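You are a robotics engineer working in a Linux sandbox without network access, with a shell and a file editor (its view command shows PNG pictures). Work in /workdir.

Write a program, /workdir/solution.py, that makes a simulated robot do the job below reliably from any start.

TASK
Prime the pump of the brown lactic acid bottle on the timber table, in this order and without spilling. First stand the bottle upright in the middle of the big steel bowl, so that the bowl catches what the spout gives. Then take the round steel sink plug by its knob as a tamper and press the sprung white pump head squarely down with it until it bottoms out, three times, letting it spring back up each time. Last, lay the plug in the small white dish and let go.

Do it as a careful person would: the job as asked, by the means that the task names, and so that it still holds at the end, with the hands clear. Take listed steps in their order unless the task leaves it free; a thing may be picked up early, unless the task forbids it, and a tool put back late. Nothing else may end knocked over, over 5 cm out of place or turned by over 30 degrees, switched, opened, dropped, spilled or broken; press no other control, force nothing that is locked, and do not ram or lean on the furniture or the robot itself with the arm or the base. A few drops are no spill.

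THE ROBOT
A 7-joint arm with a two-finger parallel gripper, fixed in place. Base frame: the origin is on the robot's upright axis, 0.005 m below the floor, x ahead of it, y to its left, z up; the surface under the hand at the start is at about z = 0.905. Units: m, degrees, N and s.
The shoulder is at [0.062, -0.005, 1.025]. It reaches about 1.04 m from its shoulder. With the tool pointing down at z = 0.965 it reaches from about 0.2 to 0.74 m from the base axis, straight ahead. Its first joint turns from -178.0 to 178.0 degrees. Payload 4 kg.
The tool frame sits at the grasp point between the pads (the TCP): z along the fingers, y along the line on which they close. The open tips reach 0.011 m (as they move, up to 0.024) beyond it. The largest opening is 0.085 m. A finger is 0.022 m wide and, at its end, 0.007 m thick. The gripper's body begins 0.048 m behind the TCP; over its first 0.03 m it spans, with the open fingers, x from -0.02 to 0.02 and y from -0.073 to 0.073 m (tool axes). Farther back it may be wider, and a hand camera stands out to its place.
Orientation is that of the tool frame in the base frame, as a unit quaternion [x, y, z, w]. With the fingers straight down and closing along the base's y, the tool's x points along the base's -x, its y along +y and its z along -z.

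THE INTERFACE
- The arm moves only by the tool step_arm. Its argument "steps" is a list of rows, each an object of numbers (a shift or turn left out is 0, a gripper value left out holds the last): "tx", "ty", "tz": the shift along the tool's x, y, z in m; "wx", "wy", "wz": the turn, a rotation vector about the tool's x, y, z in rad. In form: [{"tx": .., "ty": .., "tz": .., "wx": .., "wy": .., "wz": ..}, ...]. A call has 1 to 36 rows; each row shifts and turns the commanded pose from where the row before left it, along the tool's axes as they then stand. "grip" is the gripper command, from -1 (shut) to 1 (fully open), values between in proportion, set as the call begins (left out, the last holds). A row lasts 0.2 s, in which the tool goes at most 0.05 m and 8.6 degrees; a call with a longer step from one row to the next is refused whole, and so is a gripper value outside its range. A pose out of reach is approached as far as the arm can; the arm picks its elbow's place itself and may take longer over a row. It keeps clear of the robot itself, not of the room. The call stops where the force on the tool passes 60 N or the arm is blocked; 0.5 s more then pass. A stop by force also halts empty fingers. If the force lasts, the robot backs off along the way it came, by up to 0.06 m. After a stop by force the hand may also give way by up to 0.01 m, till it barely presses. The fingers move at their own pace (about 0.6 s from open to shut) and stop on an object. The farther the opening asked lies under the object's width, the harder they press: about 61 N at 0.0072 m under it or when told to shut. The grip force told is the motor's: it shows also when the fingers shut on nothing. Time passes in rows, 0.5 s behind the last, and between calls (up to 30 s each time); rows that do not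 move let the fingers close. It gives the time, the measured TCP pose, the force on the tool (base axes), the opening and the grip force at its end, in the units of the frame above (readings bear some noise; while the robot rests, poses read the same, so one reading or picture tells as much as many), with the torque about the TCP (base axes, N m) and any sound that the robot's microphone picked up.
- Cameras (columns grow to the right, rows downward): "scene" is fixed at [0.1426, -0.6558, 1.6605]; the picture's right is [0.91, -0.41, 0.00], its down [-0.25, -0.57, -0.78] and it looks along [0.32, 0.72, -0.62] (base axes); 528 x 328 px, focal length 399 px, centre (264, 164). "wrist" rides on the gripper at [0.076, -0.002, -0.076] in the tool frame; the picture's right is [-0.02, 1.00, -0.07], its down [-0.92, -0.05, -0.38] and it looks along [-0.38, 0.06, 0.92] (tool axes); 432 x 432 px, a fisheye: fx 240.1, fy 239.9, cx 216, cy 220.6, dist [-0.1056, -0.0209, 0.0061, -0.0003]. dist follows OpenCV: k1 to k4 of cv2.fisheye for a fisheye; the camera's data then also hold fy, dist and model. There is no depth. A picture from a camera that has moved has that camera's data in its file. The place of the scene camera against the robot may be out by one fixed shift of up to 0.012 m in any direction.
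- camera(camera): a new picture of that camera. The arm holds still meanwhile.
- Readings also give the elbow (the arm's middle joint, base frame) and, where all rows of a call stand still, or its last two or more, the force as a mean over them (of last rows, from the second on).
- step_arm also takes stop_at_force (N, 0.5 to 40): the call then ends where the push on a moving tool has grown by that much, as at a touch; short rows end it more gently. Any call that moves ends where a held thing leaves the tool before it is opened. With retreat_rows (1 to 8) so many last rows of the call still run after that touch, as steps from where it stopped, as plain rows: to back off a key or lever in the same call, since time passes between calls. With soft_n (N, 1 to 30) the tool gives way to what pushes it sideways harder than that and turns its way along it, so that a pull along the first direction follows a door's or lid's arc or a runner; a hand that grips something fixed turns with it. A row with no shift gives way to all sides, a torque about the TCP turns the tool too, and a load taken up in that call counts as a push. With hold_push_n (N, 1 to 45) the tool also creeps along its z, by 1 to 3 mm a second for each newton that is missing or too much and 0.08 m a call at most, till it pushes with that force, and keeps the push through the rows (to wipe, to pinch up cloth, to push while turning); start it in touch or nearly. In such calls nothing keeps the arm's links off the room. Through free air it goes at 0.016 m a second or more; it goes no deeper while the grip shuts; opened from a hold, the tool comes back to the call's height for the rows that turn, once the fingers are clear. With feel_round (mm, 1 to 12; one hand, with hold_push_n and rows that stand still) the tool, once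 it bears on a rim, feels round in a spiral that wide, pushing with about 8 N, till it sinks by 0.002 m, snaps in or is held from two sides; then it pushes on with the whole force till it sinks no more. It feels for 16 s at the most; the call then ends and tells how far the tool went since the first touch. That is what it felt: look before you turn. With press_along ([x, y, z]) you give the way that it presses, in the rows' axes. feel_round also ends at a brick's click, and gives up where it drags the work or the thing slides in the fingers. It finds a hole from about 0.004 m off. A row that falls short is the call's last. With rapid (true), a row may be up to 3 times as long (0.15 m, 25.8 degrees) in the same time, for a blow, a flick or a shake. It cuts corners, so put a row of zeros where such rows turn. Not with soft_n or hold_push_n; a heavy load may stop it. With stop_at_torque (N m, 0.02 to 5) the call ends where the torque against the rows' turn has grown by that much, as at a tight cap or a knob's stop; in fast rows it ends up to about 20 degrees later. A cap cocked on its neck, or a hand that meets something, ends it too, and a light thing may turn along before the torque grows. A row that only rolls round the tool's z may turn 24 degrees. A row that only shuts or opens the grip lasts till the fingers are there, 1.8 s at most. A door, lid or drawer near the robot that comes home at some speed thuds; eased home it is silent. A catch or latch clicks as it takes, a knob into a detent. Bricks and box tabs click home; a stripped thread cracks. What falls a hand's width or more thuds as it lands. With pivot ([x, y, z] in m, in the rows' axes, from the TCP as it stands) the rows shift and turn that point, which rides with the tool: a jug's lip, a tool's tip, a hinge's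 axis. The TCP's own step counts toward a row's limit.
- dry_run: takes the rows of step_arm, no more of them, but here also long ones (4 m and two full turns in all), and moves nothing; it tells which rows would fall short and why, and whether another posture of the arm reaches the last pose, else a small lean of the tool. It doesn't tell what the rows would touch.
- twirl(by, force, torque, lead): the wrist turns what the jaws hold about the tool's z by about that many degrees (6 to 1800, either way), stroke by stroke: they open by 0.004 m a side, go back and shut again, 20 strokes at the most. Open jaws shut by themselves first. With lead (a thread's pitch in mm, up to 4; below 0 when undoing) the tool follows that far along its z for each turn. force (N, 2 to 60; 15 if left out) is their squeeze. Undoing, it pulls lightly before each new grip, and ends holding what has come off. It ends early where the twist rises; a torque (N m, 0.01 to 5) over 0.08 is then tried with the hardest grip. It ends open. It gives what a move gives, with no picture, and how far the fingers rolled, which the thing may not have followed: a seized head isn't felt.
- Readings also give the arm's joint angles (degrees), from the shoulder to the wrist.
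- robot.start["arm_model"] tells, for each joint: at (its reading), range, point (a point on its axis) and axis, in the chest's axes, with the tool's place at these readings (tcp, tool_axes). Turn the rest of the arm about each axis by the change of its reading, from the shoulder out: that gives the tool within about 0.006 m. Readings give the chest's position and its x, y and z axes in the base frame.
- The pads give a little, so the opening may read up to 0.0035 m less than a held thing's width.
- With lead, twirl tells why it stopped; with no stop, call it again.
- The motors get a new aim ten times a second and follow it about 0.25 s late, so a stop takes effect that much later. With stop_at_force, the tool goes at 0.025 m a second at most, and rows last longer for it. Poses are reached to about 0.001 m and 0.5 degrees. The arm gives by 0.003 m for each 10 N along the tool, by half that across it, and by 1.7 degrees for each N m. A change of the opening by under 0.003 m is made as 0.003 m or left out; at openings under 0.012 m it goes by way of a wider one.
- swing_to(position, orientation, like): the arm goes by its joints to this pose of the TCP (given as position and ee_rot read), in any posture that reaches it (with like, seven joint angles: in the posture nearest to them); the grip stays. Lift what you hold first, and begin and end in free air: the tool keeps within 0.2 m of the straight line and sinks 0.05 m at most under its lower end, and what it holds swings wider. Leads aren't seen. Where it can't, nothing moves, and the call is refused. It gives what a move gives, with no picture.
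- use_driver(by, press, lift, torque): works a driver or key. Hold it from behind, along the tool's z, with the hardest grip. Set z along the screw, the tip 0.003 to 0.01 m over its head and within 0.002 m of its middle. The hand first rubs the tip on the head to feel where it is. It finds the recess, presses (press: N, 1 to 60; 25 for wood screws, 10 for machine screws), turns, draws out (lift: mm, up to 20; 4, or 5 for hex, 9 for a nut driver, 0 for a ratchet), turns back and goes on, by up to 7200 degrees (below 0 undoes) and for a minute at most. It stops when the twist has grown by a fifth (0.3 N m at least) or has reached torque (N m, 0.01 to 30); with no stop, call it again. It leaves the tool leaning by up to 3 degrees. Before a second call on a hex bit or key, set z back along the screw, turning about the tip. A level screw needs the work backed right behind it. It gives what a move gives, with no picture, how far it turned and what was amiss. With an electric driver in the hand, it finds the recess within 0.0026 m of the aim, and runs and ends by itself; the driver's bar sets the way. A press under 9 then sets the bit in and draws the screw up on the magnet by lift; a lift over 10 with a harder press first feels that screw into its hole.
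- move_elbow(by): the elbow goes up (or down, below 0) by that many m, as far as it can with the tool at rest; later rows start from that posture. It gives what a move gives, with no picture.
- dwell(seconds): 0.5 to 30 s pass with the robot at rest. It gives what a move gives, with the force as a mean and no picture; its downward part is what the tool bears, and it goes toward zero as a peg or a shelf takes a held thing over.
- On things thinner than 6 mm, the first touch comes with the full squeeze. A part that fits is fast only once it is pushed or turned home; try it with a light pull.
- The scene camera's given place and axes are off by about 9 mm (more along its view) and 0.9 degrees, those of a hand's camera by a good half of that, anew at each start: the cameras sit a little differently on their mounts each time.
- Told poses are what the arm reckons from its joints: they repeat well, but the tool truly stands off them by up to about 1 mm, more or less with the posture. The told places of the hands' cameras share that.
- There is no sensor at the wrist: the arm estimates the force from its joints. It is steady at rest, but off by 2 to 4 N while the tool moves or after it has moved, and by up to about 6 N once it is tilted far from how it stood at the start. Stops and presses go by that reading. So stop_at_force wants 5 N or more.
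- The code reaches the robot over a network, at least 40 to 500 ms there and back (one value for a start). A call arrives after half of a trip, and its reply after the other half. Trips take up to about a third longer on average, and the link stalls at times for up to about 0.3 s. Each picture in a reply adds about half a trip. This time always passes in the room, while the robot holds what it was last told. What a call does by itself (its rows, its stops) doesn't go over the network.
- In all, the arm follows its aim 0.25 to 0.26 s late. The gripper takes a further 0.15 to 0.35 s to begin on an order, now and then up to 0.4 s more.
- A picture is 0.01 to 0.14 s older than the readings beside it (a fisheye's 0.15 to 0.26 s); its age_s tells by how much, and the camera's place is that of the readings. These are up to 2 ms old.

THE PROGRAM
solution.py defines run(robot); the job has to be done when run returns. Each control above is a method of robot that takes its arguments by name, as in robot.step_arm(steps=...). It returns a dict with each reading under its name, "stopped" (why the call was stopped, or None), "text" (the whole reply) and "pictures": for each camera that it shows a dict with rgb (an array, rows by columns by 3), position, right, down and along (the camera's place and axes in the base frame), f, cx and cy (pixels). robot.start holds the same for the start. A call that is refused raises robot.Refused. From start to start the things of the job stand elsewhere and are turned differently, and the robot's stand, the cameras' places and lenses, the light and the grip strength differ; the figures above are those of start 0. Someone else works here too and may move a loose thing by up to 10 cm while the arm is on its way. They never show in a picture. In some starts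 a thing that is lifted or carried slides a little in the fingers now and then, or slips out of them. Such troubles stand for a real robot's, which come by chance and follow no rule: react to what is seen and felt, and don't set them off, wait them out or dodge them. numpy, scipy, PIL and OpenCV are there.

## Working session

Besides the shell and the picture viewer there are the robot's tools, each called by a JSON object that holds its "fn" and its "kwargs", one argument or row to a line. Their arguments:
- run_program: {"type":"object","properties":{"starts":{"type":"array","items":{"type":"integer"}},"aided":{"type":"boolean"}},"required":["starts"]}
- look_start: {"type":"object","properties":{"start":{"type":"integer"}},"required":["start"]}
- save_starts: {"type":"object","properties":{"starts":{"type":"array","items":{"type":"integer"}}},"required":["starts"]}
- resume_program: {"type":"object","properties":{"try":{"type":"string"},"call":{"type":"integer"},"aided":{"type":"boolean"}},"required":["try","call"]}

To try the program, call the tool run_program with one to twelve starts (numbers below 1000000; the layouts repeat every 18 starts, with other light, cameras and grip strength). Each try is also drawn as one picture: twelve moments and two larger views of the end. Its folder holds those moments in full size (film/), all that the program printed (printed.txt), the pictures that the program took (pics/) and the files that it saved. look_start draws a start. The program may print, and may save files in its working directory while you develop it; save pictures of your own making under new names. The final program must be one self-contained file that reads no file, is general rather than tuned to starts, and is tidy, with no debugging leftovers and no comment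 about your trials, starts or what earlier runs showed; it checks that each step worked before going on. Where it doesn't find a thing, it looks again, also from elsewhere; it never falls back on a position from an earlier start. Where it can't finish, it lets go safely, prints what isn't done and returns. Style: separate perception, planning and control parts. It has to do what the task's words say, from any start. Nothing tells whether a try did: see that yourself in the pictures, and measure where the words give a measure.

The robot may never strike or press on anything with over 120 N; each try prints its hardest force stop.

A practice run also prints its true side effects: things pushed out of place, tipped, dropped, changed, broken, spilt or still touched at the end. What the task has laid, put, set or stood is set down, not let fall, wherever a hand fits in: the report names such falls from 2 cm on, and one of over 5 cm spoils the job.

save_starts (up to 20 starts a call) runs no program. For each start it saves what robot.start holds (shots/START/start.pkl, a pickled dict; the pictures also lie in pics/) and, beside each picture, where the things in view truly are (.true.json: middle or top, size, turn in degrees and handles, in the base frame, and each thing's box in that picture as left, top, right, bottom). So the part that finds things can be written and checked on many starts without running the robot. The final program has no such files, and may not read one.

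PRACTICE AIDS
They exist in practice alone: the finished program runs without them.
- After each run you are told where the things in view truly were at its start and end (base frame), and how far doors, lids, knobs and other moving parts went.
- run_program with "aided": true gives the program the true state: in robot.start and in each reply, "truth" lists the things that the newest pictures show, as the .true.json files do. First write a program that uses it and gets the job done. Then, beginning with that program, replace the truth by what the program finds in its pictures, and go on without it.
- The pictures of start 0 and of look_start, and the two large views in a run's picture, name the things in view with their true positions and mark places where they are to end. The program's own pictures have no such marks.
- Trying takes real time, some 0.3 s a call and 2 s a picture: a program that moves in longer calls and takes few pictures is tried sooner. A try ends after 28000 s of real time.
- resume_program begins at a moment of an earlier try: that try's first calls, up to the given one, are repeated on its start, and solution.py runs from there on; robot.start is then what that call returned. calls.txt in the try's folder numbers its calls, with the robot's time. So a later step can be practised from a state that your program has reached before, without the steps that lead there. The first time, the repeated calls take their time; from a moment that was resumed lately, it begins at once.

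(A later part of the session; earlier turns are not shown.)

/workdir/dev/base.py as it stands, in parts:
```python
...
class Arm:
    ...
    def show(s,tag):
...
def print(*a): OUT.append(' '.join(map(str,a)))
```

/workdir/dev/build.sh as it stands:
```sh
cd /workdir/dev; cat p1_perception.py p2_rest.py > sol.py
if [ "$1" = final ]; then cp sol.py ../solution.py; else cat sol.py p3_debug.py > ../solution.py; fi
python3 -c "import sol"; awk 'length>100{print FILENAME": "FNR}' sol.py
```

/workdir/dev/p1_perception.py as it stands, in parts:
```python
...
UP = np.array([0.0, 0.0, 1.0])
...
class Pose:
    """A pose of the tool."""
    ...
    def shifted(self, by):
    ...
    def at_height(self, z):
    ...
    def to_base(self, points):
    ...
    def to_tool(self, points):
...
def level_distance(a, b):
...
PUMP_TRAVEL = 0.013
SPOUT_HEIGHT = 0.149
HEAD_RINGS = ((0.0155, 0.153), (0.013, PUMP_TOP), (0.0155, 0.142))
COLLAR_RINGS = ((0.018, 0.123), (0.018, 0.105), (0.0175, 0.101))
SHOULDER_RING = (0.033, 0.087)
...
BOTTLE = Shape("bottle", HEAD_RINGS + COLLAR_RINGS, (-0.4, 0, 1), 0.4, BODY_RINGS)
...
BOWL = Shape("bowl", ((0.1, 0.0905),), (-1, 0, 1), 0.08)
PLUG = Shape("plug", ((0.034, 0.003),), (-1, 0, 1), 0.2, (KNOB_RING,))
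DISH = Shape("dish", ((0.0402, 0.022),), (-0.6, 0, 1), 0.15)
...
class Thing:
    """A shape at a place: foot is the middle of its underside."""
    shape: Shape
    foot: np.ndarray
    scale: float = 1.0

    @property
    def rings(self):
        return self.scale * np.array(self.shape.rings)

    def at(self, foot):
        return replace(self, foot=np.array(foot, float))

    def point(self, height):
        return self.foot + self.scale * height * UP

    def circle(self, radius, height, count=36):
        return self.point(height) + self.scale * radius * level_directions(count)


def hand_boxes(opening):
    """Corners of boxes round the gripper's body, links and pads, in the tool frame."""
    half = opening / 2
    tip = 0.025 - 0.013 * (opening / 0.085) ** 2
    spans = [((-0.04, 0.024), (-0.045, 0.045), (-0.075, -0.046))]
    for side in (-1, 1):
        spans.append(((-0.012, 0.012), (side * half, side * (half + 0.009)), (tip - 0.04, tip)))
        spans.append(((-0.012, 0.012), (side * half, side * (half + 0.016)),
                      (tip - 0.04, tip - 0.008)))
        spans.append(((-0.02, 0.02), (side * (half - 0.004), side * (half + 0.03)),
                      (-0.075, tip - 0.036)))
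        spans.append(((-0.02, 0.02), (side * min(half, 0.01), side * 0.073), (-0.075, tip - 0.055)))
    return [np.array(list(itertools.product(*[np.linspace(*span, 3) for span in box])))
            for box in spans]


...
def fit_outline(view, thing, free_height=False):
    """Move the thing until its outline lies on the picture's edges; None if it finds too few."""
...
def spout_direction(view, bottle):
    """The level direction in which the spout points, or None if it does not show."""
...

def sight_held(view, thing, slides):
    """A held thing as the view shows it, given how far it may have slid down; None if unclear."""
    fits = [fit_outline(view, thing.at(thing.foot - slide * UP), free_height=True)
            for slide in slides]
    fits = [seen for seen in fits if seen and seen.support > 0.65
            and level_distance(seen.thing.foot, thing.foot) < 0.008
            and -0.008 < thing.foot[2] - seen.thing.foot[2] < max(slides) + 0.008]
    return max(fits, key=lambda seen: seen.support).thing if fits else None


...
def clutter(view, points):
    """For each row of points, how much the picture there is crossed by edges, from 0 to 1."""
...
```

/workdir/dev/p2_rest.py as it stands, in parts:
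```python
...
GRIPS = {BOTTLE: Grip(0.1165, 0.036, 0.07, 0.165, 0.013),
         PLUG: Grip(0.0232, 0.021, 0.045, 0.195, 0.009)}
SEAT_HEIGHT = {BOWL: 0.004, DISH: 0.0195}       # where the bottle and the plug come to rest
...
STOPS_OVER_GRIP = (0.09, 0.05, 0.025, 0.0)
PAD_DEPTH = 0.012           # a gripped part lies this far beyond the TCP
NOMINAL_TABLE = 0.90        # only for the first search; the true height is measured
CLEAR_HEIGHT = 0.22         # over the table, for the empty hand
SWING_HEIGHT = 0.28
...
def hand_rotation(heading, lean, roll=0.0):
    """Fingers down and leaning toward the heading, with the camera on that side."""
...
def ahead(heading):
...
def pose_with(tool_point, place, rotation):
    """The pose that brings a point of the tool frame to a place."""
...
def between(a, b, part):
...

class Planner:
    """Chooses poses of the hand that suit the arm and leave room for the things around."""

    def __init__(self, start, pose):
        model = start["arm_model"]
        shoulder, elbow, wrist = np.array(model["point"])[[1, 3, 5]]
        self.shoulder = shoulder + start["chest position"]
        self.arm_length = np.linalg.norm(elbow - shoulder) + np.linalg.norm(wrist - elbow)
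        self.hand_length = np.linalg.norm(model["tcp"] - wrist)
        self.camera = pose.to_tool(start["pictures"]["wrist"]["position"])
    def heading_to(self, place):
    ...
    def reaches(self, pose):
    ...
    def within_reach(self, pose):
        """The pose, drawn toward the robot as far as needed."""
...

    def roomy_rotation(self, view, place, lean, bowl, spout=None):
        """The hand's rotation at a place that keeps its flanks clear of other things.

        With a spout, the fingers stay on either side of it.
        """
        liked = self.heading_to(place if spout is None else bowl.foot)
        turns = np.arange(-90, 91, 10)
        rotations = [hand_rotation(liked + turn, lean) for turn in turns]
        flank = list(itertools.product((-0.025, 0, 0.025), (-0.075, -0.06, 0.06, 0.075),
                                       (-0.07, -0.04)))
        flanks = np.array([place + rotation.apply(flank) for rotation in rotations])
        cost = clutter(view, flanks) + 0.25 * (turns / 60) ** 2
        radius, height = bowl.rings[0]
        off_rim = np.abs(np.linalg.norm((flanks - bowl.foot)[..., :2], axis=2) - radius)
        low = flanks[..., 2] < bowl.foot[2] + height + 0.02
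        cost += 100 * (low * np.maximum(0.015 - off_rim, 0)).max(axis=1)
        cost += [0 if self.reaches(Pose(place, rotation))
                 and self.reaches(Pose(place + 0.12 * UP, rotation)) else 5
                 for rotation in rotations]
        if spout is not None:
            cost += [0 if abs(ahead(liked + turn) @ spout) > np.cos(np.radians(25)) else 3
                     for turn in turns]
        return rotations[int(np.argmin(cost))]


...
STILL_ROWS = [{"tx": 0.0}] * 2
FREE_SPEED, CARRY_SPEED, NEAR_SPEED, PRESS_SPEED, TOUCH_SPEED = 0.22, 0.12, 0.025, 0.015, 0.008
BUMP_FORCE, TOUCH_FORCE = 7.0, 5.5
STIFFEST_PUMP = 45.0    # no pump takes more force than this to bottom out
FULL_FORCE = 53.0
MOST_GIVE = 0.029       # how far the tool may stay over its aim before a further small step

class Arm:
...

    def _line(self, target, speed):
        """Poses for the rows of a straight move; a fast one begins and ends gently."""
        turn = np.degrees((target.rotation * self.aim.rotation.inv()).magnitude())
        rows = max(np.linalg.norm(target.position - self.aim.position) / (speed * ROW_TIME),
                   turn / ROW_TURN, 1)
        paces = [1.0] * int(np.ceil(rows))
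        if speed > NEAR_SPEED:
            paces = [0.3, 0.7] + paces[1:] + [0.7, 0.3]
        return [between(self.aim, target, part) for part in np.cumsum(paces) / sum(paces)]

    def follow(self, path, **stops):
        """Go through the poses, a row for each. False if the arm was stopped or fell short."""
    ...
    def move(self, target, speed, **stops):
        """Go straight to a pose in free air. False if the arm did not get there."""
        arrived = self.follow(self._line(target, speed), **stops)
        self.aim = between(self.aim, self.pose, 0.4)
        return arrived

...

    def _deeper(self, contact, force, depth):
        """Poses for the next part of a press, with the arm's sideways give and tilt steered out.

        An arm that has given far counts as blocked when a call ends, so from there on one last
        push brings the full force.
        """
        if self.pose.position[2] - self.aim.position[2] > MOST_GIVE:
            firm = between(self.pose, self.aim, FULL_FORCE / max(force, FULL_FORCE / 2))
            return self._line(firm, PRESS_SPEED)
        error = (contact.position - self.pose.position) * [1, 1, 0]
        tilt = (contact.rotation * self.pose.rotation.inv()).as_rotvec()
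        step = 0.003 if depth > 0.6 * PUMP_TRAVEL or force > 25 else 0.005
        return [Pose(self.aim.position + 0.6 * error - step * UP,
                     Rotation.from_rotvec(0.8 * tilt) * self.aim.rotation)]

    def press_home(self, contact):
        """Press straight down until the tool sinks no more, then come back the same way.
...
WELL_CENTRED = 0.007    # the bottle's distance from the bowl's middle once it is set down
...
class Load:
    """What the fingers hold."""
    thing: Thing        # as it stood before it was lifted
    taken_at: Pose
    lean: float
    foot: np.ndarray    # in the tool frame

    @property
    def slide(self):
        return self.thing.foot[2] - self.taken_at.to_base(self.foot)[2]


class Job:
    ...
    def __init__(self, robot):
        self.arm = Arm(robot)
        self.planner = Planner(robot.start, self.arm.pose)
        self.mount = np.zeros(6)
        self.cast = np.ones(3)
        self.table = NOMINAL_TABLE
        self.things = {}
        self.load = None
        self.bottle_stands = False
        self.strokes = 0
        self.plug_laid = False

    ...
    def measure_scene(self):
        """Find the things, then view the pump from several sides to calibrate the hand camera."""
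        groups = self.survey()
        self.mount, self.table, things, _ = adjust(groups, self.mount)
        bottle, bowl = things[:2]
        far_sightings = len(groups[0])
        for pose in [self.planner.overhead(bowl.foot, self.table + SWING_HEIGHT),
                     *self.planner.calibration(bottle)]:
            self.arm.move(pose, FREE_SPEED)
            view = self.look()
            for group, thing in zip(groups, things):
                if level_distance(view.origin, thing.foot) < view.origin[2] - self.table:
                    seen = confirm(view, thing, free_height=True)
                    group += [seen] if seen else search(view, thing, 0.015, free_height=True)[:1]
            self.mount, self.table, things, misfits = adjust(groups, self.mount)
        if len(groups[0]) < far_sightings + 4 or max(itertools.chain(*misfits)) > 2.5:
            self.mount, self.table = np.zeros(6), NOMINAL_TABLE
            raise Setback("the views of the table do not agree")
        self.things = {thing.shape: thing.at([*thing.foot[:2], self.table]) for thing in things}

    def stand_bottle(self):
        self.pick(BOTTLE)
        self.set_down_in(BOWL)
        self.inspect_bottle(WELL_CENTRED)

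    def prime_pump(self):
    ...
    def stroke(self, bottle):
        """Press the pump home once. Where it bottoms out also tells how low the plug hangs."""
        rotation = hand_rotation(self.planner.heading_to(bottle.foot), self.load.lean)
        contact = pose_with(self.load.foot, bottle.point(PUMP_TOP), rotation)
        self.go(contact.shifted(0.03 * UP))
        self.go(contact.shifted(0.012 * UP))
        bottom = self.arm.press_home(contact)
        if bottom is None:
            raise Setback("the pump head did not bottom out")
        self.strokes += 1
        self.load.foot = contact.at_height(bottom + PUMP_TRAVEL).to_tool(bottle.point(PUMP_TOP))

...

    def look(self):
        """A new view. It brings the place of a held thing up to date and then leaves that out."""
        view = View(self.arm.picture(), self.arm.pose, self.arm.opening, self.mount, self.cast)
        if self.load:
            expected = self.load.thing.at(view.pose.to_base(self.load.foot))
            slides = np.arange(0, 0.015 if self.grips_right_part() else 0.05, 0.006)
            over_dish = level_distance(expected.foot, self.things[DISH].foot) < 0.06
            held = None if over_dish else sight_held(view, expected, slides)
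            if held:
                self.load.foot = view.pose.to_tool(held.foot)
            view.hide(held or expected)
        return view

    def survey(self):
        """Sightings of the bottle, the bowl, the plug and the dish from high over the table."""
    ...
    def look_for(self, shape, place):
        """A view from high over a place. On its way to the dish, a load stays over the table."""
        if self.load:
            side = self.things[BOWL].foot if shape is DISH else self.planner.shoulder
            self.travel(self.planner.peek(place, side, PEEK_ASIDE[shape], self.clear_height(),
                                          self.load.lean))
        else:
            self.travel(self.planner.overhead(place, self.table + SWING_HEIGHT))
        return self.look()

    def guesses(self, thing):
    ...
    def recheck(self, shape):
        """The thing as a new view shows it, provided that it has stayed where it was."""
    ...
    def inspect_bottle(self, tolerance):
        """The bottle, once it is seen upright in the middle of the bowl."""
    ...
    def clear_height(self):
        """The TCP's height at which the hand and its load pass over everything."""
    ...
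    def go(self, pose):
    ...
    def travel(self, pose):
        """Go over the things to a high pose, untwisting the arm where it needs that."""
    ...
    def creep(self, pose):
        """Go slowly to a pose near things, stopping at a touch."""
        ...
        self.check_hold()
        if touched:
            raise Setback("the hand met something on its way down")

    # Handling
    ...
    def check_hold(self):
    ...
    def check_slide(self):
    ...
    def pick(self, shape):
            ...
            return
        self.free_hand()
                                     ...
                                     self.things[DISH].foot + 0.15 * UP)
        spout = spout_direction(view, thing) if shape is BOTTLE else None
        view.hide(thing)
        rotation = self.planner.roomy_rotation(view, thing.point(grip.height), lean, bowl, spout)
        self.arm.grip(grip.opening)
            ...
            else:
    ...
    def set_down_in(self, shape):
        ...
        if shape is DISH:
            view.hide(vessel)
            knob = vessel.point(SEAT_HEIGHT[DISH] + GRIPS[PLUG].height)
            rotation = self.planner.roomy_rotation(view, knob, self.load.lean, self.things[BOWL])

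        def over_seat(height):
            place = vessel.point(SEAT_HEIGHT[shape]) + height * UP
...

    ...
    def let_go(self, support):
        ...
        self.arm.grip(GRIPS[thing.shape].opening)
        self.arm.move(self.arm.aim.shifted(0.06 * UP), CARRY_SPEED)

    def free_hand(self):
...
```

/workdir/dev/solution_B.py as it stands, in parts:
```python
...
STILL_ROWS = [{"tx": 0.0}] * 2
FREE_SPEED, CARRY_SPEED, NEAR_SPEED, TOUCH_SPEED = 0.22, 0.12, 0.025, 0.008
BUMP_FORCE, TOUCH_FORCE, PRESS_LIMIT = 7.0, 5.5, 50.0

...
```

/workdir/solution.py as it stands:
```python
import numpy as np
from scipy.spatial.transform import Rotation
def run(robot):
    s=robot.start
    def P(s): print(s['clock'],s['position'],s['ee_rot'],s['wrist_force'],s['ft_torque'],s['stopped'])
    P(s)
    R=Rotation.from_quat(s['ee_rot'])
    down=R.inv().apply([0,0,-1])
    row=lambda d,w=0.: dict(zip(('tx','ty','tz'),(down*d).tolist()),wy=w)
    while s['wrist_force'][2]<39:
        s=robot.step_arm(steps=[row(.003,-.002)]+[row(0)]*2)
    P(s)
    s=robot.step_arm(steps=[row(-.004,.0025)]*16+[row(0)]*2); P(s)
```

```bash
cd /workdir/dev && cp p2_rest.py p2_C.py && python3 - <<'EOF'
p=open('p2_rest.py').read()
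def rep(a,b):
    global p
    assert p.count(a)==1,(p.count(a),a)
    p=p.replace(a,b)

# ---- planning
rep('''class Planner:
''','''def way_out(pose, bowl):
    """The shift straight back that takes a low hand with the plug from under the bowl's rim."""
    radius, height = bowl.rings[0]
    place = pose.to_base(GRIP_POINT)
    back = np.cross(pose.rotation.apply([0, 1, 0]), UP)
    needed = radius + 0.045 if place[2] < bowl.foot[2] + height else 0
    return back * next((by for by in np.arange(0, 0.08, 0.005)
                        if level_distance(place + by * back, bowl.foot) >= needed), 0)


def room_for_hand(pose, opening, bowl, obstacles):
    """The least gap between the hand and the bowl or other points on its way down to a pose."""
    hand = pose.to_base(np.vstack([*hand_boxes(opening), box_points(CAMERA_BOX)]))
    out = way_out(pose, bowl)
    swept = np.vstack([hand + np.sign(height) * out + height * UP for height in STOPS_OVER_GRIP])
    radius, height = bowl.rings[0]
    across = np.linalg.norm((swept - bowl.foot)[:, :2], axis=1)
    over_rim = swept[:, 2] - bowl.foot[2] - height
    gaps = np.where(over_rim < 0, np.hypot(across, over_rim) - radius,
                    np.hypot(np.maximum(across - radius, 0), over_rim))
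    return min([gaps.min()] + [np.linalg.norm(swept - point, axis=1).min() - 0.015
                               for point in obstacles])


class Planner:
''')
i=p.index('    def roomy_rotation'); j=p.index('# ----',i)
p=p[:i]+'''    def roomy_rotation(self, view, thing, lean, bowl, obstacles, shunned):
        """The hand's rotation for gripping a thing that keeps it clear of what stands around.

        It differs from the shunned rotations, and the fingers stay on either side of a spout.
        """
        grip = GRIPS[thing.shape]
        place = thing.point(grip.height)
        spout = spout_direction(view, thing) if thing.shape is BOTTLE else None
        liked = self.heading_to(place if spout is None else bowl.foot)
        view.hide(thing)

        def cost(turn):
            pose = pose_with(GRIP_POINT, place, hand_rotation(liked + turn, lean))
            squeeze = max(0.012 - room_for_hand(pose, grip.opening, bowl, obstacles), 0)
            out_of_reach = not (self.reaches(pose) and self.reaches(pose.shifted(0.11 * UP)))
            on_spout = spout is not None and abs(ahead(liked + turn) @ spout) < 0.9
            failed = sum((pose.rotation * other.inv()).magnitude() < 0.6 for other in shunned)
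            return (turn / 120) ** 2 + 300 * squeeze + 5 * out_of_reach + 3 * on_spout + failed

        turns = np.arange(-150, 151, 10)
        rotations = [hand_rotation(liked + turn, lean) for turn in turns]
        flanks = np.array([place + rotation.apply(FLANKS) for rotation in rotations])
        return rotations[int(np.argmin(clutter(view, flanks) + list(map(cost, turns))))]


'''+p[j:]
rep('''PAD_DEPTH = 0.012           # a gripped part lies this far beyond the TCP
''','''GRIP_POINT = (0, 0, 0.012)  # where a gripped part lies, in the tool frame
CAMERA_BOX = ((0.055, 0.105), (-0.022, 0.022), (-0.11, -0.068))
FLANKS = list(itertools.product((-0.025, 0, 0.025), (-0.075, -0.06, 0.06, 0.075), (-0.07, -0.04)))
''')

# ---- control
i=p.index('    def _deeper'); j=p.index('# ----',i)
p=p[:i].rstrip('\n')+'''


class Press:
    """Presses the pump home. The first stroke feels its way, and later ones repeat it in one go."""

    def __init__(self, arm):
        self.arm = arm
        self.way = []                   # the aims of the last stroke, counted from its touch
        self.enough = STIFFEST_PUMP     # a force that is known to bottom the pump out

    def stroke(self, contact):
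        """Press straight down through the expected pose of contact, and come back the same way.

        Gives the pose of contact as it was felt, or None if the pump did not bottom out.
        """
        arm = self.arm
        start, rest = arm.aim, arm.upward_force
        path, depth, force = [], -np.inf, 0.0
        while force < self.enough and depth < PUMP_TRAVEL + 0.018:
            known_way = [pose.shifted(contact.position) for pose in self.way[len(path):]]
            part = known_way or self._deeper(contact, force)
            path += part
            if not arm.follow(part):
                resisted = arm.resisted
                arm.move(start, NEAR_SPEED)
                return self._remember(path, contact) if resisted else None
            earlier, depth = depth, contact.position[2] - arm.pose.position[2]
            force = arm.upward_force - rest
            if depth > 0.6 * PUMP_TRAVEL and depth - earlier < 0.0004:
                self.enough = min(self.enough, force - 3)
        arm.follow(path[-2::-1] + [start])
        felt = contact.shifted((PUMP_TRAVEL - depth) * UP)
        return self._remember(path, felt) if force >= self.enough else None

    def _deeper(self, contact, force):
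        """Poses for the next part of a stroke, with the arm's sideways give and tilt steered out.

        An arm that has given far counts as blocked when a call ends, so from there on one last
        push brings the full force.
        """
        pose, aim = self.arm.pose, self.arm.aim
        if pose.position[2] - aim.position[2] > MOST_GIVE:
            firm = between(pose, aim, FULL_FORCE / max(force, FULL_FORCE / 2))
            return self.arm.line(firm, NEAR_SPEED)
        error = (contact.position - pose.position) * [1, 1, 0]
        tilt = (contact.rotation * pose.rotation.inv()).as_rotvec()
        return [Pose(aim.position + 0.5 * error - PRESS_STEP * UP,
                     Rotation.from_rotvec(0.7 * tilt) * aim.rotation)]

    def _remember(self, path, contact):
        self.way = [pose.shifted(-contact.position) for pose in path]
        return contact


'''+p[j:]
p=p.replace('def _line(','def line(').replace('self._line(','self.line(')
rep('''FREE_SPEED, CARRY_SPEED, NEAR_SPEED, PRESS_SPEED, TOUCH_SPEED = 0.22, 0.12, 0.025, 0.015, 0.008
''','''FREE_SPEED, CARRY_SPEED, NEAR_SPEED, TOUCH_SPEED = 0.22, 0.12, 0.025, 0.008
''')
rep('''MOST_GIVE = 0.029 ''','''PRESS_STEP = 0.005
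MOST_GIVE = 0.029 ''')
rep('''    @property
    def twisted(self):''','''    @property
    def resisted(self):
        """Whether the last call ended because the arm could push no farther."""
        return any(word in (self.state["stopped"] or "") for word in ("blocked", "force"))

    @property
    def twisted(self):''')

# ---- job
rep('''        self.planner = Planner(robot.start, self.arm.pose)
''','''        self.press = Press(self.arm)
        self.planner = Planner(robot.start, self.arm.pose)
''')
rep('''        self.load = None
        self.bottle_stands = False
''','''        self.spout = []         # points along it, once the bottle is in the bowl
        self.bumped = []        # rotations in which the hand met something since its last grip
        self.load = None
        self.bottle_stands = False
''')
rep('''        self.inspect_bottle(WELL_CENTRED)
''','''        bottle = self.inspect_bottle(WELL_CENTRED)
        self.spout = spout_points(self.look(), bottle)
''')
rep('''        bottom = self.arm.press_home(contact)
        if bottom is None:
''','''        felt = self.press.stroke(contact)
        if felt is None:
''')
rep('contact.at_height(bottom + PUMP_TRAVEL).to_tool(','felt.to_tool(')
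rep('''    def look(self):
        """A new view. It brings the place of a held thing up to date and then leaves that out."""
''','''    def look(self, sought=None):
        """A new view, less the parts that hide the sought shape. It also tracks a held thing."""
''')
rep('''            view.hide(held or expected)
''','''            view.hide(held or expected)
        if sought in (PLUG, DISH):
            view.hide(self.things[BOWL])
''')
rep('''self.table + SWING_HEIGHT))
        return self.look()
''','''self.table + SWING_HEIGHT))
        return self.look(shape)
''')
rep('''        view = self.look()
        seen = fit_outline(view, thing)
''','''        view = self.look(shape)
        seen = fit_outline(view, thing)
''')
rep('''        if touched:
''','''        if touched:
            self.bumped.append(pose.rotation)
''')
i=p.index('        spout = spout_direction(view, thing) if shape is BOTTLE else None\n        view.hide(thing)\n        rotation'); j=p.index('        self.look()\n        self.check_slide()')
p=p[:i]+'''        rotation = self.planner.roomy_rotation(view, thing, lean, bowl, self.spout, self.bumped)
        out = way_out(pose_with(GRIP_POINT, thing.point(grip.height), rotation), bowl)
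        self.arm.grip(grip.opening)
        for height in STOPS_OVER_GRIP:
            place = thing.point(grip.height) + np.sign(height) * out + height * UP
            pose = pose_with(GRIP_POINT, place, rotation)
            if height == STOPS_OVER_GRIP[0]:
                self.travel(self.planner.within_reach(pose.at_height(self.clear_height())))
                self.go(pose)
            else:
                self.creep(pose)
            hidden_by_rim = height == 0 and level_distance(place, bowl.foot) < 0.15
            thing = thing if hidden_by_rim else self.recheck(shape)
        self.arm.grip(0.0)
        self.bumped = []
        foot = self.arm.pose.to_tool(thing.foot) * [1, 0, 1]
        self.load = Load(thing, self.arm.pose.shifted(out), lean, foot)
        self.check_hold()
        self.go(self.arm.aim.shifted(out + 0.03 * UP))
'''+p[j:]
rep('''            view.hide(vessel)
            knob = vessel.point(SEAT_HEIGHT[DISH] + GRIPS[PLUG].height)
            rotation = self.planner.roomy_rotation(view, knob, self.load.lean, self.things[BOWL])
''','''            view.hide(vessel)
            seated = self.load.thing.at(vessel.point(SEAT_HEIGHT[DISH]))
            rotation = self.planner.roomy_rotation(view, seated, self.load.lean, self.things[BOWL],
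                                                   self.spout, self.bumped)
''')
rep('''        self.arm.move(self.arm.aim.shifted(0.06 * UP), CARRY_SPEED)
''','''        out = way_out(self.arm.aim, self.things[BOWL])
        self.arm.move(self.arm.aim.shifted(out + 0.06 * UP), CARRY_SPEED)
''')
rep('''    taken_at: Pose
''','''    home: Pose          # of the hand, to put it back
''')
p=p.replace('taken_at','home')
open('p2_rest.py','w').write(p)

p=open('p1_perception.py').read()
rep('''def hand_boxes(opening):
    """Corners of boxes round''','''def box_points(spans):
    return np.array(list(itertools.product(*[np.linspace(*span, 3) for span in spans])))


def hand_boxes(opening):
    """Points of boxes round''')
rep('''    return [np.array(list(itertools.product(*[np.linspace(*span, 3) for span in box])))
            for box in spans]
''','''    return [box_points(box) for box in spans]
''')
rep('''def sight_held(''','''def spout_points(view, bottle):
    """Points along the spout; none if it does not show."""
    direction = spout_direction(view, bottle)
    lengths = [] if direction is None else np.linspace(0, SPOUT_LENGTH, 8)
    return [bottle.point(SPOUT_HEIGHT) + length * direction for length in lengths]


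def sight_held(''')
rep('''SPOUT_HEIGHT = 0.149
''','''SPOUT_HEIGHT = 0.149
SPOUT_LENGTH = 0.085
''')
open('p1_perception.py','w').write(p)
EOF
cd .. && sh dev/build.sh && cd dev && cat > mc.py <<'EOF'
from ev4 import *
import time
LAY=pickle.load(open('lay.pkl','rb'))
st=pickle.load(open('/workdir/shots/0/start.pkl','rb'))
P=Planner(st,Pose(np.array(st['position']),Rotation.from_quat(st['ee_rot'])))
import sol
class V:
    def hide(s,t): pass
sol.clutter=lambda v,f: np.zeros(len(f))
for s in (6,13,15):
  b=np.array([*LAY[s][0][:2],.9]); bowl=Thing(BOWL,b); sp=[b+[-l,0,.153] for l in np.linspace(0,.085,8)]
  for d in (.105,.125,.15,.175,.19):
    o=f'{s} {d} '
    for a in (10,45,80,115,150,180):
        t=Thing(PLUG,b+d*ahead(a)); t0=time.time(); R=P.roomy_rotation(V(),t,20,bowl,sp,[]); pose=pose_with(GRIP_POINT,t.point(.0232),R)
        x=R.apply([1,0,0]); h=np.degrees(np.arctan2(x[1],x[0]))
        o+='| %4.0f %4.0f %3.0f%s '%((h-P.heading_to(t.foot)+180)%360-180,room_for_hand(pose,.045,bowl,sp)*1e3,np.linalg.norm(way_out(pose,bowl))*1e3,' ' if P.reaches(pose.shifted(.11*UP)) else '!')
    print(o)
print(time.time()-t0)
EOF
python3 mc.py
```

```text
6 0.105 |  150   -8  45  | -150    1  45  | -130    2  45  | -100    2  45  |  -50   -4  45  |  -50  -10  45  
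6 0.125 |  150    8  25  | -140   15  25  | -110   12  25  |  -80   12  25  |  -50   10  25  |  -60   -5  25  
6 0.15 |  140   17   0  | -120   15   0  | -100   19   0  |  -70   18   0  |  -40   22   0  |  -70    7   0  
6 0.175 | -120   14   0  | -100   16   0  |  -80   20   0  |  -50   16   0  |  -50   42   0  |  -80   27   0  
6 0.19 |    0   23   0  |    0   14   0  |   20   12   0  |  -10   13   0  |  -50   47   0  |  -90   34   0  
13 0.105 | -150   -3  45  | -140    2  45  | -110    2  45  |  -80    2  45  |  -30   -7  45  |   40  -14  50  
13 0.125 | -150   14  25  | -120   12  25  | -100   17  25  |  -60   13  25  |  -40   -4  25  |   50   -8  30  
13 0.15 | -130   15   0  | -110   19   0  |  -80   17   0  |  -50   18   0  |  -80    3   0  |   60    2   0  
13 0.175 | -110   17   0  |  -80   12   0  |  -60   16   0  |  -30   17   0  |  -60   23   0  |   70   16   0  
13 0.19 |    0   21   0  |   20   18   0  |  -20   13   0  |    0   17   0  |  -70   38   0  |  -80   17   0  
15 0.105 | -150   -7  45! | -140    2  45! | -110    2  45  |  -80    2  45  |  -30   -4  45  |    0   -8  45  
15 0.125 | -150    9  25! | -130   16  25! | -100   16  25  |  -60   12  25  |  -20   11  25  |  -40   -5  25  
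15 0.15 | -140   18   0! | -110   16   0! |  -80   16   0  |  -50   18   0  |  -10   18   0  |   40    9   0  
15 0.175 |   10    8   0  |   30    8   0  |  -60   16   0  |  -30   18   0  |    0   28   0  |   30   17   0  
15 0.19 |    0   23   0  |   10   13   0  |  -20   13   0  |    0   17   0  |    0   40   0  |    0   20   0  
0.013842344284057617
```

```bash
cd /workdir && cat dev/p1_perception.py
```

```text
"""Prime the pump of the lactic acid bottle over the steel bowl, with the sink plug as a tamper.

Perception fits the round outlines of the things in pictures of the hand camera, planning turns
their places into poses of the hand, control moves the arm, and the job runs and checks the steps.
Lengths are in m, angles in degrees and forces in N; places are in the base frame.
"""
import itertools
from dataclasses import dataclass, replace

import cv2
import numpy as np
from scipy import ndimage
from scipy.optimize import least_squares
from scipy.spatial.transform import Rotation

UP = np.array([0.0, 0.0, 1.0])


class Trouble(Exception):
    """A step of the job cannot be finished."""


@dataclass(frozen=True)
class Pose:
    """A pose of the tool."""
    position: np.ndarray
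    rotation: Rotation

    def shifted(self, by):
        return Pose(self.position + by, self.rotation)

    def at_height(self, z):
        return self.shifted((z - self.position[2]) * UP)

    def to_base(self, points):
        return self.position + self.rotation.apply(points)

    def to_tool(self, points):
        return self.rotation.inv().apply(points - self.position)


def level_directions(count):
    angles = np.linspace(0, 2 * np.pi, count, endpoint=False)
    return np.stack([np.cos(angles), np.sin(angles), np.zeros(count)], axis=1)


def level_distance(a, b):
    return float(np.linalg.norm((a - b)[:2]))


# ------------------------------------------------------------------------------------------------
# Perception
# ------------------------------------------------------------------------------------------------

@dataclass(frozen=True)
class Shape:
    """An upright round thing at its nominal size."""
    name: str
    rings: tuple        # (radius, height over the foot) of the circles that make up its outline
    tint: tuple         # weights of red, green and blue under which it outshines its background
    band: float         # the tint is compared this part of the radius inside and outside
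    bulk: tuple = ()    # further circles that hide what lies behind it


PUMP_TOP = 0.156
PUMP_TRAVEL = 0.013
SPOUT_HEIGHT = 0.149
SPOUT_LENGTH = 0.085
HEAD_RINGS = ((0.0155, 0.153), (0.013, PUMP_TOP), (0.0155, 0.142))
COLLAR_RINGS = ((0.018, 0.123), (0.018, 0.105), (0.0175, 0.101))
SHOULDER_RING = (0.033, 0.087)
BODY_RINGS = ((0.0395, 0.075), (0.0395, 0.04), (0.0395, 0.004))
KNOB_RING = (0.011, 0.025)

BOTTLE = Shape("bottle", HEAD_RINGS + COLLAR_RINGS, (-0.4, 0, 1), 0.4, BODY_RINGS)
BOTTLE_PRESSED = replace(BOTTLE, rings=tuple((radius, height - PUMP_TRAVEL)
                                             for radius, height in HEAD_RINGS) + COLLAR_RINGS)
BOTTLE_BODY = Shape("bottle's body", BODY_RINGS, (1.5, 0, -2.5), 0.2)
BOWL = Shape("bowl", ((0.1, 0.0905),), (-1, 0, 1), 0.08)
PLUG = Shape("plug", ((0.034, 0.003),), (-1, 0, 1), 0.2, (KNOB_RING,))
DISH = Shape("dish", ((0.0402, 0.022),), (-0.6, 0, 1), 0.15)

MOUNT_SPREAD = np.array([0.004] * 3 + [np.radians(0.5)] * 3)
SIZE_SPREAD = 0.03


@dataclass(frozen=True)
class Thing:
    """A shape at a place: foot is the middle of its underside."""
    shape: Shape
    foot: np.ndarray
    scale: float = 1.0

    @property
    def rings(self):
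        return self.scale * np.array(self.shape.rings)

    def at(self, foot):
        return replace(self, foot=np.array(foot, float))

    def point(self, height):
        return self.foot + self.scale * height * UP

    def circle(self, radius, height, count=36):
        return self.point(height) + self.scale * radius * level_directions(count)


def box_points(spans):
    return np.array(list(itertools.product(*[np.linspace(*span, 3) for span in spans])))


def hand_boxes(opening):
    """Points of boxes round the gripper's body, links and pads, in the tool frame."""
    half = opening / 2
    tip = 0.025 - 0.013 * (opening / 0.085) ** 2
    spans = [((-0.04, 0.024), (-0.045, 0.045), (-0.075, -0.046))]
    for side in (-1, 1):
        spans.append(((-0.012, 0.012), (side * half, side * (half + 0.009)), (tip - 0.04, tip)))
        spans.append(((-0.012, 0.012), (side * half, side * (half + 0.016)),
                      (tip - 0.04, tip - 0.008)))
        spans.append(((-0.02, 0.02), (side * (half - 0.004), side * (half + 0.03)),
                      (-0.075, tip - 0.036)))
        spans.append(((-0.02, 0.02), (side * min(half, 0.01), side * 0.073), (-0.075, tip - 0.055)))
    return [box_points(box) for box in spans]


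class View:
    """A picture of the fisheye hand camera.

    Mount corrects the camera's told place and axes, and cast is the colour that it gives to grey.
    """

    def __init__(self, picture, pose, opening, mount, cast=1.0):
        rgb = np.minimum(picture["rgb"] / cast, 255 / np.max(cast)).astype(np.float32)
        self.rgb = rgb / max(np.percentile(rgb[..., 0], 80), 1.0)
        self.pose = pose
        self.focal = np.array([picture["f"], picture["fy"]])
        self.centre = np.array([picture["cx"], picture["cy"]]) - 0.5
        self._angles = np.linspace(0, 1.3, 400)
        self._radii = self._angles * np.polyval([*picture["dist"][::-1], 1], self._angles ** 2)
        self._told_origin = np.array(picture["position"])
        self._told_axes = np.array([picture[axis] for axis in ("right", "down", "along")])
        self.remount(mount)

        rows, columns = np.indices(rgb.shape[:2])
        off_axis = np.linalg.norm((np.dstack([columns, rows]) - self.centre) / self.focal, axis=2)
        self._field = off_axis < np.interp(1.1, self._angles, self._radii)
        self.clear = self._field.astype(np.uint8)
        for box in hand_boxes(opening):
            self._mask(pose.to_base(box))

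    def remount(self, mount):
        self.origin = self._told_origin + mount[:3] @ self._told_axes
        self.axes = Rotation.from_rotvec(mount[3:]).as_matrix() @ self._told_axes

    def project(self, points):
        local = (points - self.origin) @ self.axes.T
        across = np.maximum(np.hypot(local[..., 0], local[..., 1]), 1e-12)
        radius = np.interp(np.arctan2(across, local[..., 2]), self._angles, self._radii)
        return self.centre + self.focal * local[..., :2] * (radius / across)[..., None]

    def rays(self, pixels):
        """Unit rays through the pixels, in the camera's own axes."""
        flat = (pixels - self.centre) / self.focal
        radius = np.maximum(np.linalg.norm(flat, axis=1), 1e-12)
        angle = np.interp(radius, self._radii, self._angles)
        return np.column_stack([flat * (np.sin(angle) / radius)[:, None], np.cos(angle)])

    def hide(self, thing):
        """Leave out the part of the picture that the thing covers."""
        rings = thing.shape.rings + thing.shape.bulk
        self._mask(np.vstack([thing.circle(*ring) for ring in rings]))

    def _mask(self, points):
        hull = cv2.convexHull(np.round(self.project(points)).astype(np.int32))
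        cv2.fillConvexPoly(self.clear, hull, 0)
        cv2.polylines(self.clear, [hull], True, 0, 4)

    def colour_cast(self):
        """The colour of the empty dark grey gripper, relative to its red."""
        colours = self.rgb[self._field & (self.clear == 0)]
        darkest, lightest = np.percentile(colours[:, 0], [15, 55])
        colours = colours[(colours[:, 0] > darkest) & (colours[:, 0] <= lightest)]
        return np.median(colours / colours[:, :1], axis=0)

    def tinted(self, shape):
        return self.rgb @ np.array(shape.tint, np.float32)

    def sees(self, pixels):
        return sample(self.clear, pixels, order=0) > 0

    def colours(self, points):
        """The colours of those of the points that are in sight."""
        pixels = self.project(points)
        columns, rows = np.round(pixels[self.sees(pixels)]).astype(int).T
        return self.rgb[rows, columns]


def sample(image, pixels, order=1):
    return ndimage.map_coordinates(image, [pixels[..., 1], pixels[..., 0]], order=order)


@dataclass(frozen=True)
class Sighting:
    """A thing as fitted to one view."""
    thing: Thing
    view: View
    rays: np.ndarray    # through the edge points that lie on its outline
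    support: float      # the part of the outline in sight that has such an edge


def outline_gaps(view, rays, thing):
    """By how many pixels each of the camera's rays passes outside the thing's outline."""
    rays = rays @ view.axes
    radii, heights = thing.rings.T
    reach = (thing.foot[2] + heights - view.origin[2]) / np.minimum(rays[:, 2:], -1e-3)
    hits = view.origin[:2] + reach[..., None] * rays[:, None, :2]
    gaps = (np.linalg.norm(hits - thing.foot[:2], axis=2) - radii) / reach
    return view.focal[0] * gaps.min(axis=1)


def outline(view, thing, count=90):
    """The pixels of the thing's outline, with their outward normals."""
    points = np.vstack([thing.circle(*ring, count) for ring in thing.shape.rings])
    onward = np.tile(np.cross(UP, level_directions(count)), (len(thing.rings), 1))
    pixels = view.project(points)
    tangents = view.project(points + 1e-4 * onward) - pixels
    normals = tangents[:, ::-1] * [-1, 1]
    normals /= np.maximum(np.linalg.norm(normals, axis=1, keepdims=True), 1e-12)
    outermost = outline_gaps(view, view.rays(pixels), thing) > -0.05
    return pixels[outermost], normals[outermost]


def trace_edges(view, thing, window):
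    """Rays through the sharpest fall of the tint within so many pixels across the outline.

    Also gives the number of outline points in sight, which is 0 if too few are.
    """
    pixels, normals = outline(view, thing)
    pitch = 0.25
    offsets = np.arange(-window - 2, window + 2 + pitch, pitch)
    lines = pixels[:, None] + offsets[:, None] * normals[:, None]
    in_sight = view.sees(lines[:, np.abs(offsets) <= 2]).all(axis=1)
    if in_sight.sum() < max(0.2 * len(pixels), 12):
        return np.zeros((0, 3)), 0
    pixels, normals, lines = pixels[in_sight], normals[in_sight], lines[in_sight]
    profiles = sample(view.tinted(thing.shape), lines)
    fall = -ndimage.gaussian_filter1d(profiles, 0.8 / pitch, order=1, mode="nearest") / pitch
    is_peak = (fall >= np.roll(fall, 1, axis=1)) & (fall >= np.roll(fall, -1, axis=1))
    fall *= is_peak & (np.abs(offsets) <= window) & view.sees(lines)
    edges = pixels + offsets[fall.argmax(axis=1), None] * normals
    return view.rays(edges[fall.max(axis=1) > 0.035]), len(pixels)


def fit_outline(view, thing, free_height=False):
    """Move the thing until its outline lies on the picture's edges; None if it finds too few."""
    radius, height = thing.shape.rings[0]
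    distance = np.linalg.norm(thing.point(height) - view.origin)
    first_window = np.clip(0.3 * radius * view.focal[0] / distance, 4, 10)
    axes = np.eye(3)[:3 if free_height else 2] * distance / view.focal[0]
    for window, softness in ((first_window, 2.0), (4, 1.0), (2.5, 0.5)):
        rays, in_sight = trace_edges(view, thing, window)
        if len(rays) < 12:
            return None
        fit = least_squares(lambda x: outline_gaps(view, rays, thing.at(thing.foot + x @ axes)),
                            np.zeros(len(axes)), loss="cauchy", f_scale=softness, max_nfev=30)
        thing = thing.at(thing.foot + fit.x @ axes)
    on_outline = np.abs(fit.fun) < 1.2
    return Sighting(thing, view, rays[on_outline], on_outline.sum() / in_sight)


def colours_within(view, thing, ring, parts):
    """The colours in sight on circles that are so many parts as wide as a ring of the thing."""
    radius, height = ring
    return view.colours(np.vstack([thing.circle(part * radius, height) for part in parts])).T


def looks_right(view, thing):
    """Whether the thing shows white or steel as it should, with its brown body or shiny knob."""
    parts = (0.7, 0.8, 0.9) if thing.shape is BOWL else (0.15, 0.3, 0.45, 0.6, 0.75)
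    red, green, blue = colours_within(view, thing, thing.shape.rings[0], parts)
    if len(red) < 10:
        return True
    if np.mean((np.abs(blue - red) < 0.3 * red) & (np.abs(green - red) < 0.2 * red)) < 0.6:
        return False
    darkest, brightest = np.percentile(green, [5, 90])
    white = darkest > 0.6 and darkest > 0.67 * brightest
    if thing.shape is BOTTLE:
        red, green, blue = colours_within(view, thing, SHOULDER_RING, (1,))
        brown = (blue < 0.58 * red) & (green < 0.55 * brightest)
        return white and brown.sum() > 0.35 * len(brown)
    if thing.shape is PLUG:
        _, green, _ = colours_within(view, thing, KNOB_RING, (0.2, 0.4, 0.6, 0.8, 1))
        return not white and (len(green) < 60 or green.std() > 0.13 * green.mean())
    return white == (thing.shape is DISH)


def confirm(view, thing, free_height=False, support=0.55):
    """The sighting of a thing that stands about where it is expected, else None."""
    seen = fit_outline(view, thing, free_height)
    if seen is None or seen.support < support or not looks_right(view, seen.thing):
        return None
    distance = np.linalg.norm(thing.point(thing.shape.rings[0][1]) - view.origin)
    return seen if abs(seen.thing.foot[2] - thing.foot[2]) < 0.012 + 0.08 * distance else None


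def candidates(view, thing, spread, most=6):
    """Places up to spread from the thing's where a disc of its size and tint shows, best first."""
    radius, height = thing.rings[0]
    cell = min(radius / 6, 0.004)
    count = int((spread + 1.5 * radius) / cell)
    shifts = np.zeros((2 * count + 1, 2 * count + 1, 3))
    shifts[..., :2] = cell * (np.moveaxis(np.indices(shifts.shape[:2]), 0, 2) - count)
    pixels = view.project(thing.foot + height * UP + shifts)
    tint = sample(cv2.GaussianBlur(view.tinted(thing.shape), (0, 0), 0.8), pixels)
    tint[~view.sees(pixels)] = np.nan

    directions = level_directions(32)[:, :2]
    votes, voters = np.zeros(tint.shape), np.zeros(tint.shape)
    for direction in directions:
        to_rim = direction * radius / cell
        inner, outer = (np.roll(tint, np.round(-part * to_rim).astype(int), (0, 1))
                        for part in (1 - thing.shape.band, 1 + thing.shape.band))
        votes += np.nan_to_num(np.tanh((inner - outer) / 0.25))
        voters += ~np.isnan(inner - outer)
    score = votes / np.maximum(voters, 0.4 * len(directions))
    score[np.abs(shifts).max(axis=2) > spread] = 0
    peaks = (score > 0.35) & (score == ndimage.maximum_filter(score, int(radius / cell)))
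    best = np.argsort(-score[peaks])[:most]
    return [thing.at(thing.foot + shift) for shift in shifts[peaks][best]]


def search(view, thing, spread, free_height=False):
    """All sightings of such a thing up to spread from its place, the best first."""
    found = [confirm(view, candidate, free_height, support=0.68)
             for candidate in candidates(view, thing, spread)]
    return sorted(filter(None, found), key=lambda seen: -len(seen.rays))


def agreeing_sightings(views, thing, spread):
    """The best set of sightings, one for each view, that show such a thing at one place."""
    def on_level(seen):
        middle = seen.thing.point(thing.shape.rings[0][1]) - seen.view.origin
        return seen.thing.foot + middle * (thing.foot[2] - seen.thing.foot[2]) / middle[2]

    found = [search(view, thing, spread, free_height=True) for view in views]
    best = []
    for anchor in itertools.chain(*found):
        near = [[seen for seen in row if level_distance(on_level(seen), on_level(anchor)) < 0.025]
                for row in found]
        group = [row[0] for row in near if row]
        if sum(seen.support for seen in group) > sum(seen.support for seen in best):
            best = group
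    return [replace(seen, thing=thing.at(on_level(seen))) for seen in best]


def adjust(groups, mount):
    """Fit the camera's mount, the table's height and the things to all their sightings at once.

    Each group holds the sightings of one thing at one place on the table. Gives the mount, the
    table's height, a thing for each group and each sighting's misfit in pixels.
    """
    firsts = [group[0].thing for group in groups]
    table = np.mean([thing.foot[2] for thing in firsts])
    start = np.concatenate([mount, [table], *[[*thing.foot, thing.scale, 0] for thing in firsts]])
    units = np.concatenate([MOUNT_SPREAD, [0.001], np.tile([0.001] * 3 + [0.01, 0.3], len(groups))])
    views = {seen.view for group in groups for seen in group}

    def things_of(values):
        return [Thing(first.shape, row[:3], row[3])
                for first, row in zip(firsts, values[7:].reshape(-1, 5))]

    def gaps_of(values):
        for view in views:
            view.remount(values[:6])
        return [[outline_gaps(seen.view, seen.rays, thing) - blur for seen in group]
                for group, thing, blur in zip(groups, things_of(values), values[11::5])]

    def residuals(x):
        values = start + x * units
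        _, _, feet, scales, blurs = values[7:].reshape(-1, 5).T
        gaps = np.concatenate(list(itertools.chain(*gaps_of(values))))
        return np.concatenate([0.5 * gaps / (1 + gaps ** 2) ** 0.25, values[:6] / MOUNT_SPREAD,
                               (feet - values[6]) / 0.001, (scales - 1) / SIZE_SPREAD, blurs / 0.3])

    values = start + units * least_squares(residuals, np.zeros(len(start)), max_nfev=60).x
    misfits = [[float(np.sqrt(np.mean(gaps ** 2))) for gaps in row] for row in gaps_of(values)]
    return values[:6], values[6], things_of(values), misfits


def spout_direction(view, bottle):
    """The level direction in which the spout points, or None if it does not show."""
    directions = level_directions(120)
    lines = bottle.point(SPOUT_HEIGHT) + np.linspace(0.025, 0.07, 12)[:, None] * directions[:, None]
    aside = 0.008 * np.cross(UP, directions)[:, None]
    tint = view.tinted(BOTTLE)
    on, left, right = (sample(tint, view.project(lines + side * aside)) for side in (0, 1, -1))
    ridge = np.median(on - np.maximum(left, right), axis=1)
    return directions[ridge.argmax()] if ridge.max() > 0.08 else None


def spout_points(view, bottle):
    """Points along the spout; none if it does not show."""
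    direction = spout_direction(view, bottle)
    lengths = [] if direction is None else np.linspace(0, SPOUT_LENGTH, 8)
    return [bottle.point(SPOUT_HEIGHT) + length * direction for length in lengths]


def sight_held(view, thing, slides):
    """A held thing as the view shows it, given how far it may have slid down; None if unclear."""
    fits = [fit_outline(view, thing.at(thing.foot - slide * UP), free_height=True)
            for slide in slides]
    fits = [seen for seen in fits if seen and seen.support > 0.65
            and level_distance(seen.thing.foot, thing.foot) < 0.008
            and -0.008 < thing.foot[2] - seen.thing.foot[2] < max(slides) + 0.008]
    return max(fits, key=lambda seen: seen.support).thing if fits else None


def head_is_up(view, bottle):
    """Whether the pump's outline fits better with its head up than with its head down."""
    up, down = (fit_outline(view, replace(bottle, shape=shape))
                for shape in (BOTTLE, BOTTLE_PRESSED))
    return up is not None and (down is None or up.support > down.support)


def leans(view, bottle):
    """Whether the pump shows clearly off the middle of the bottle's body."""
    body = fit_outline(view, replace(bottle, shape=BOTTLE_BODY))
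    return bool(body and body.support > 0.55
                and level_distance(body.thing.foot, bottle.foot) > 0.005)


def plug_shows_in(view, dish):
    """Whether the dish's rim is unbroken and steel covers its white middle."""
    rim = fit_outline(view, dish)
    return bool(rim and rim.support > 0.55 and looks_right(
        view, Thing(PLUG, rim.thing.point(DISH.rings[0][1]))))


def clutter(view, points):
    """For each row of points, how much the picture there is crossed by edges, from 0 to 1."""
    edges = ndimage.gaussian_gradient_magnitude(view.tinted(PLUG), 1.2) > 0.025
    pixels = view.project(points)
    return (sample(ndimage.maximum_filter(edges, 7).astype(np.float32), pixels)
            * view.sees(pixels)).mean(axis=-1)
```

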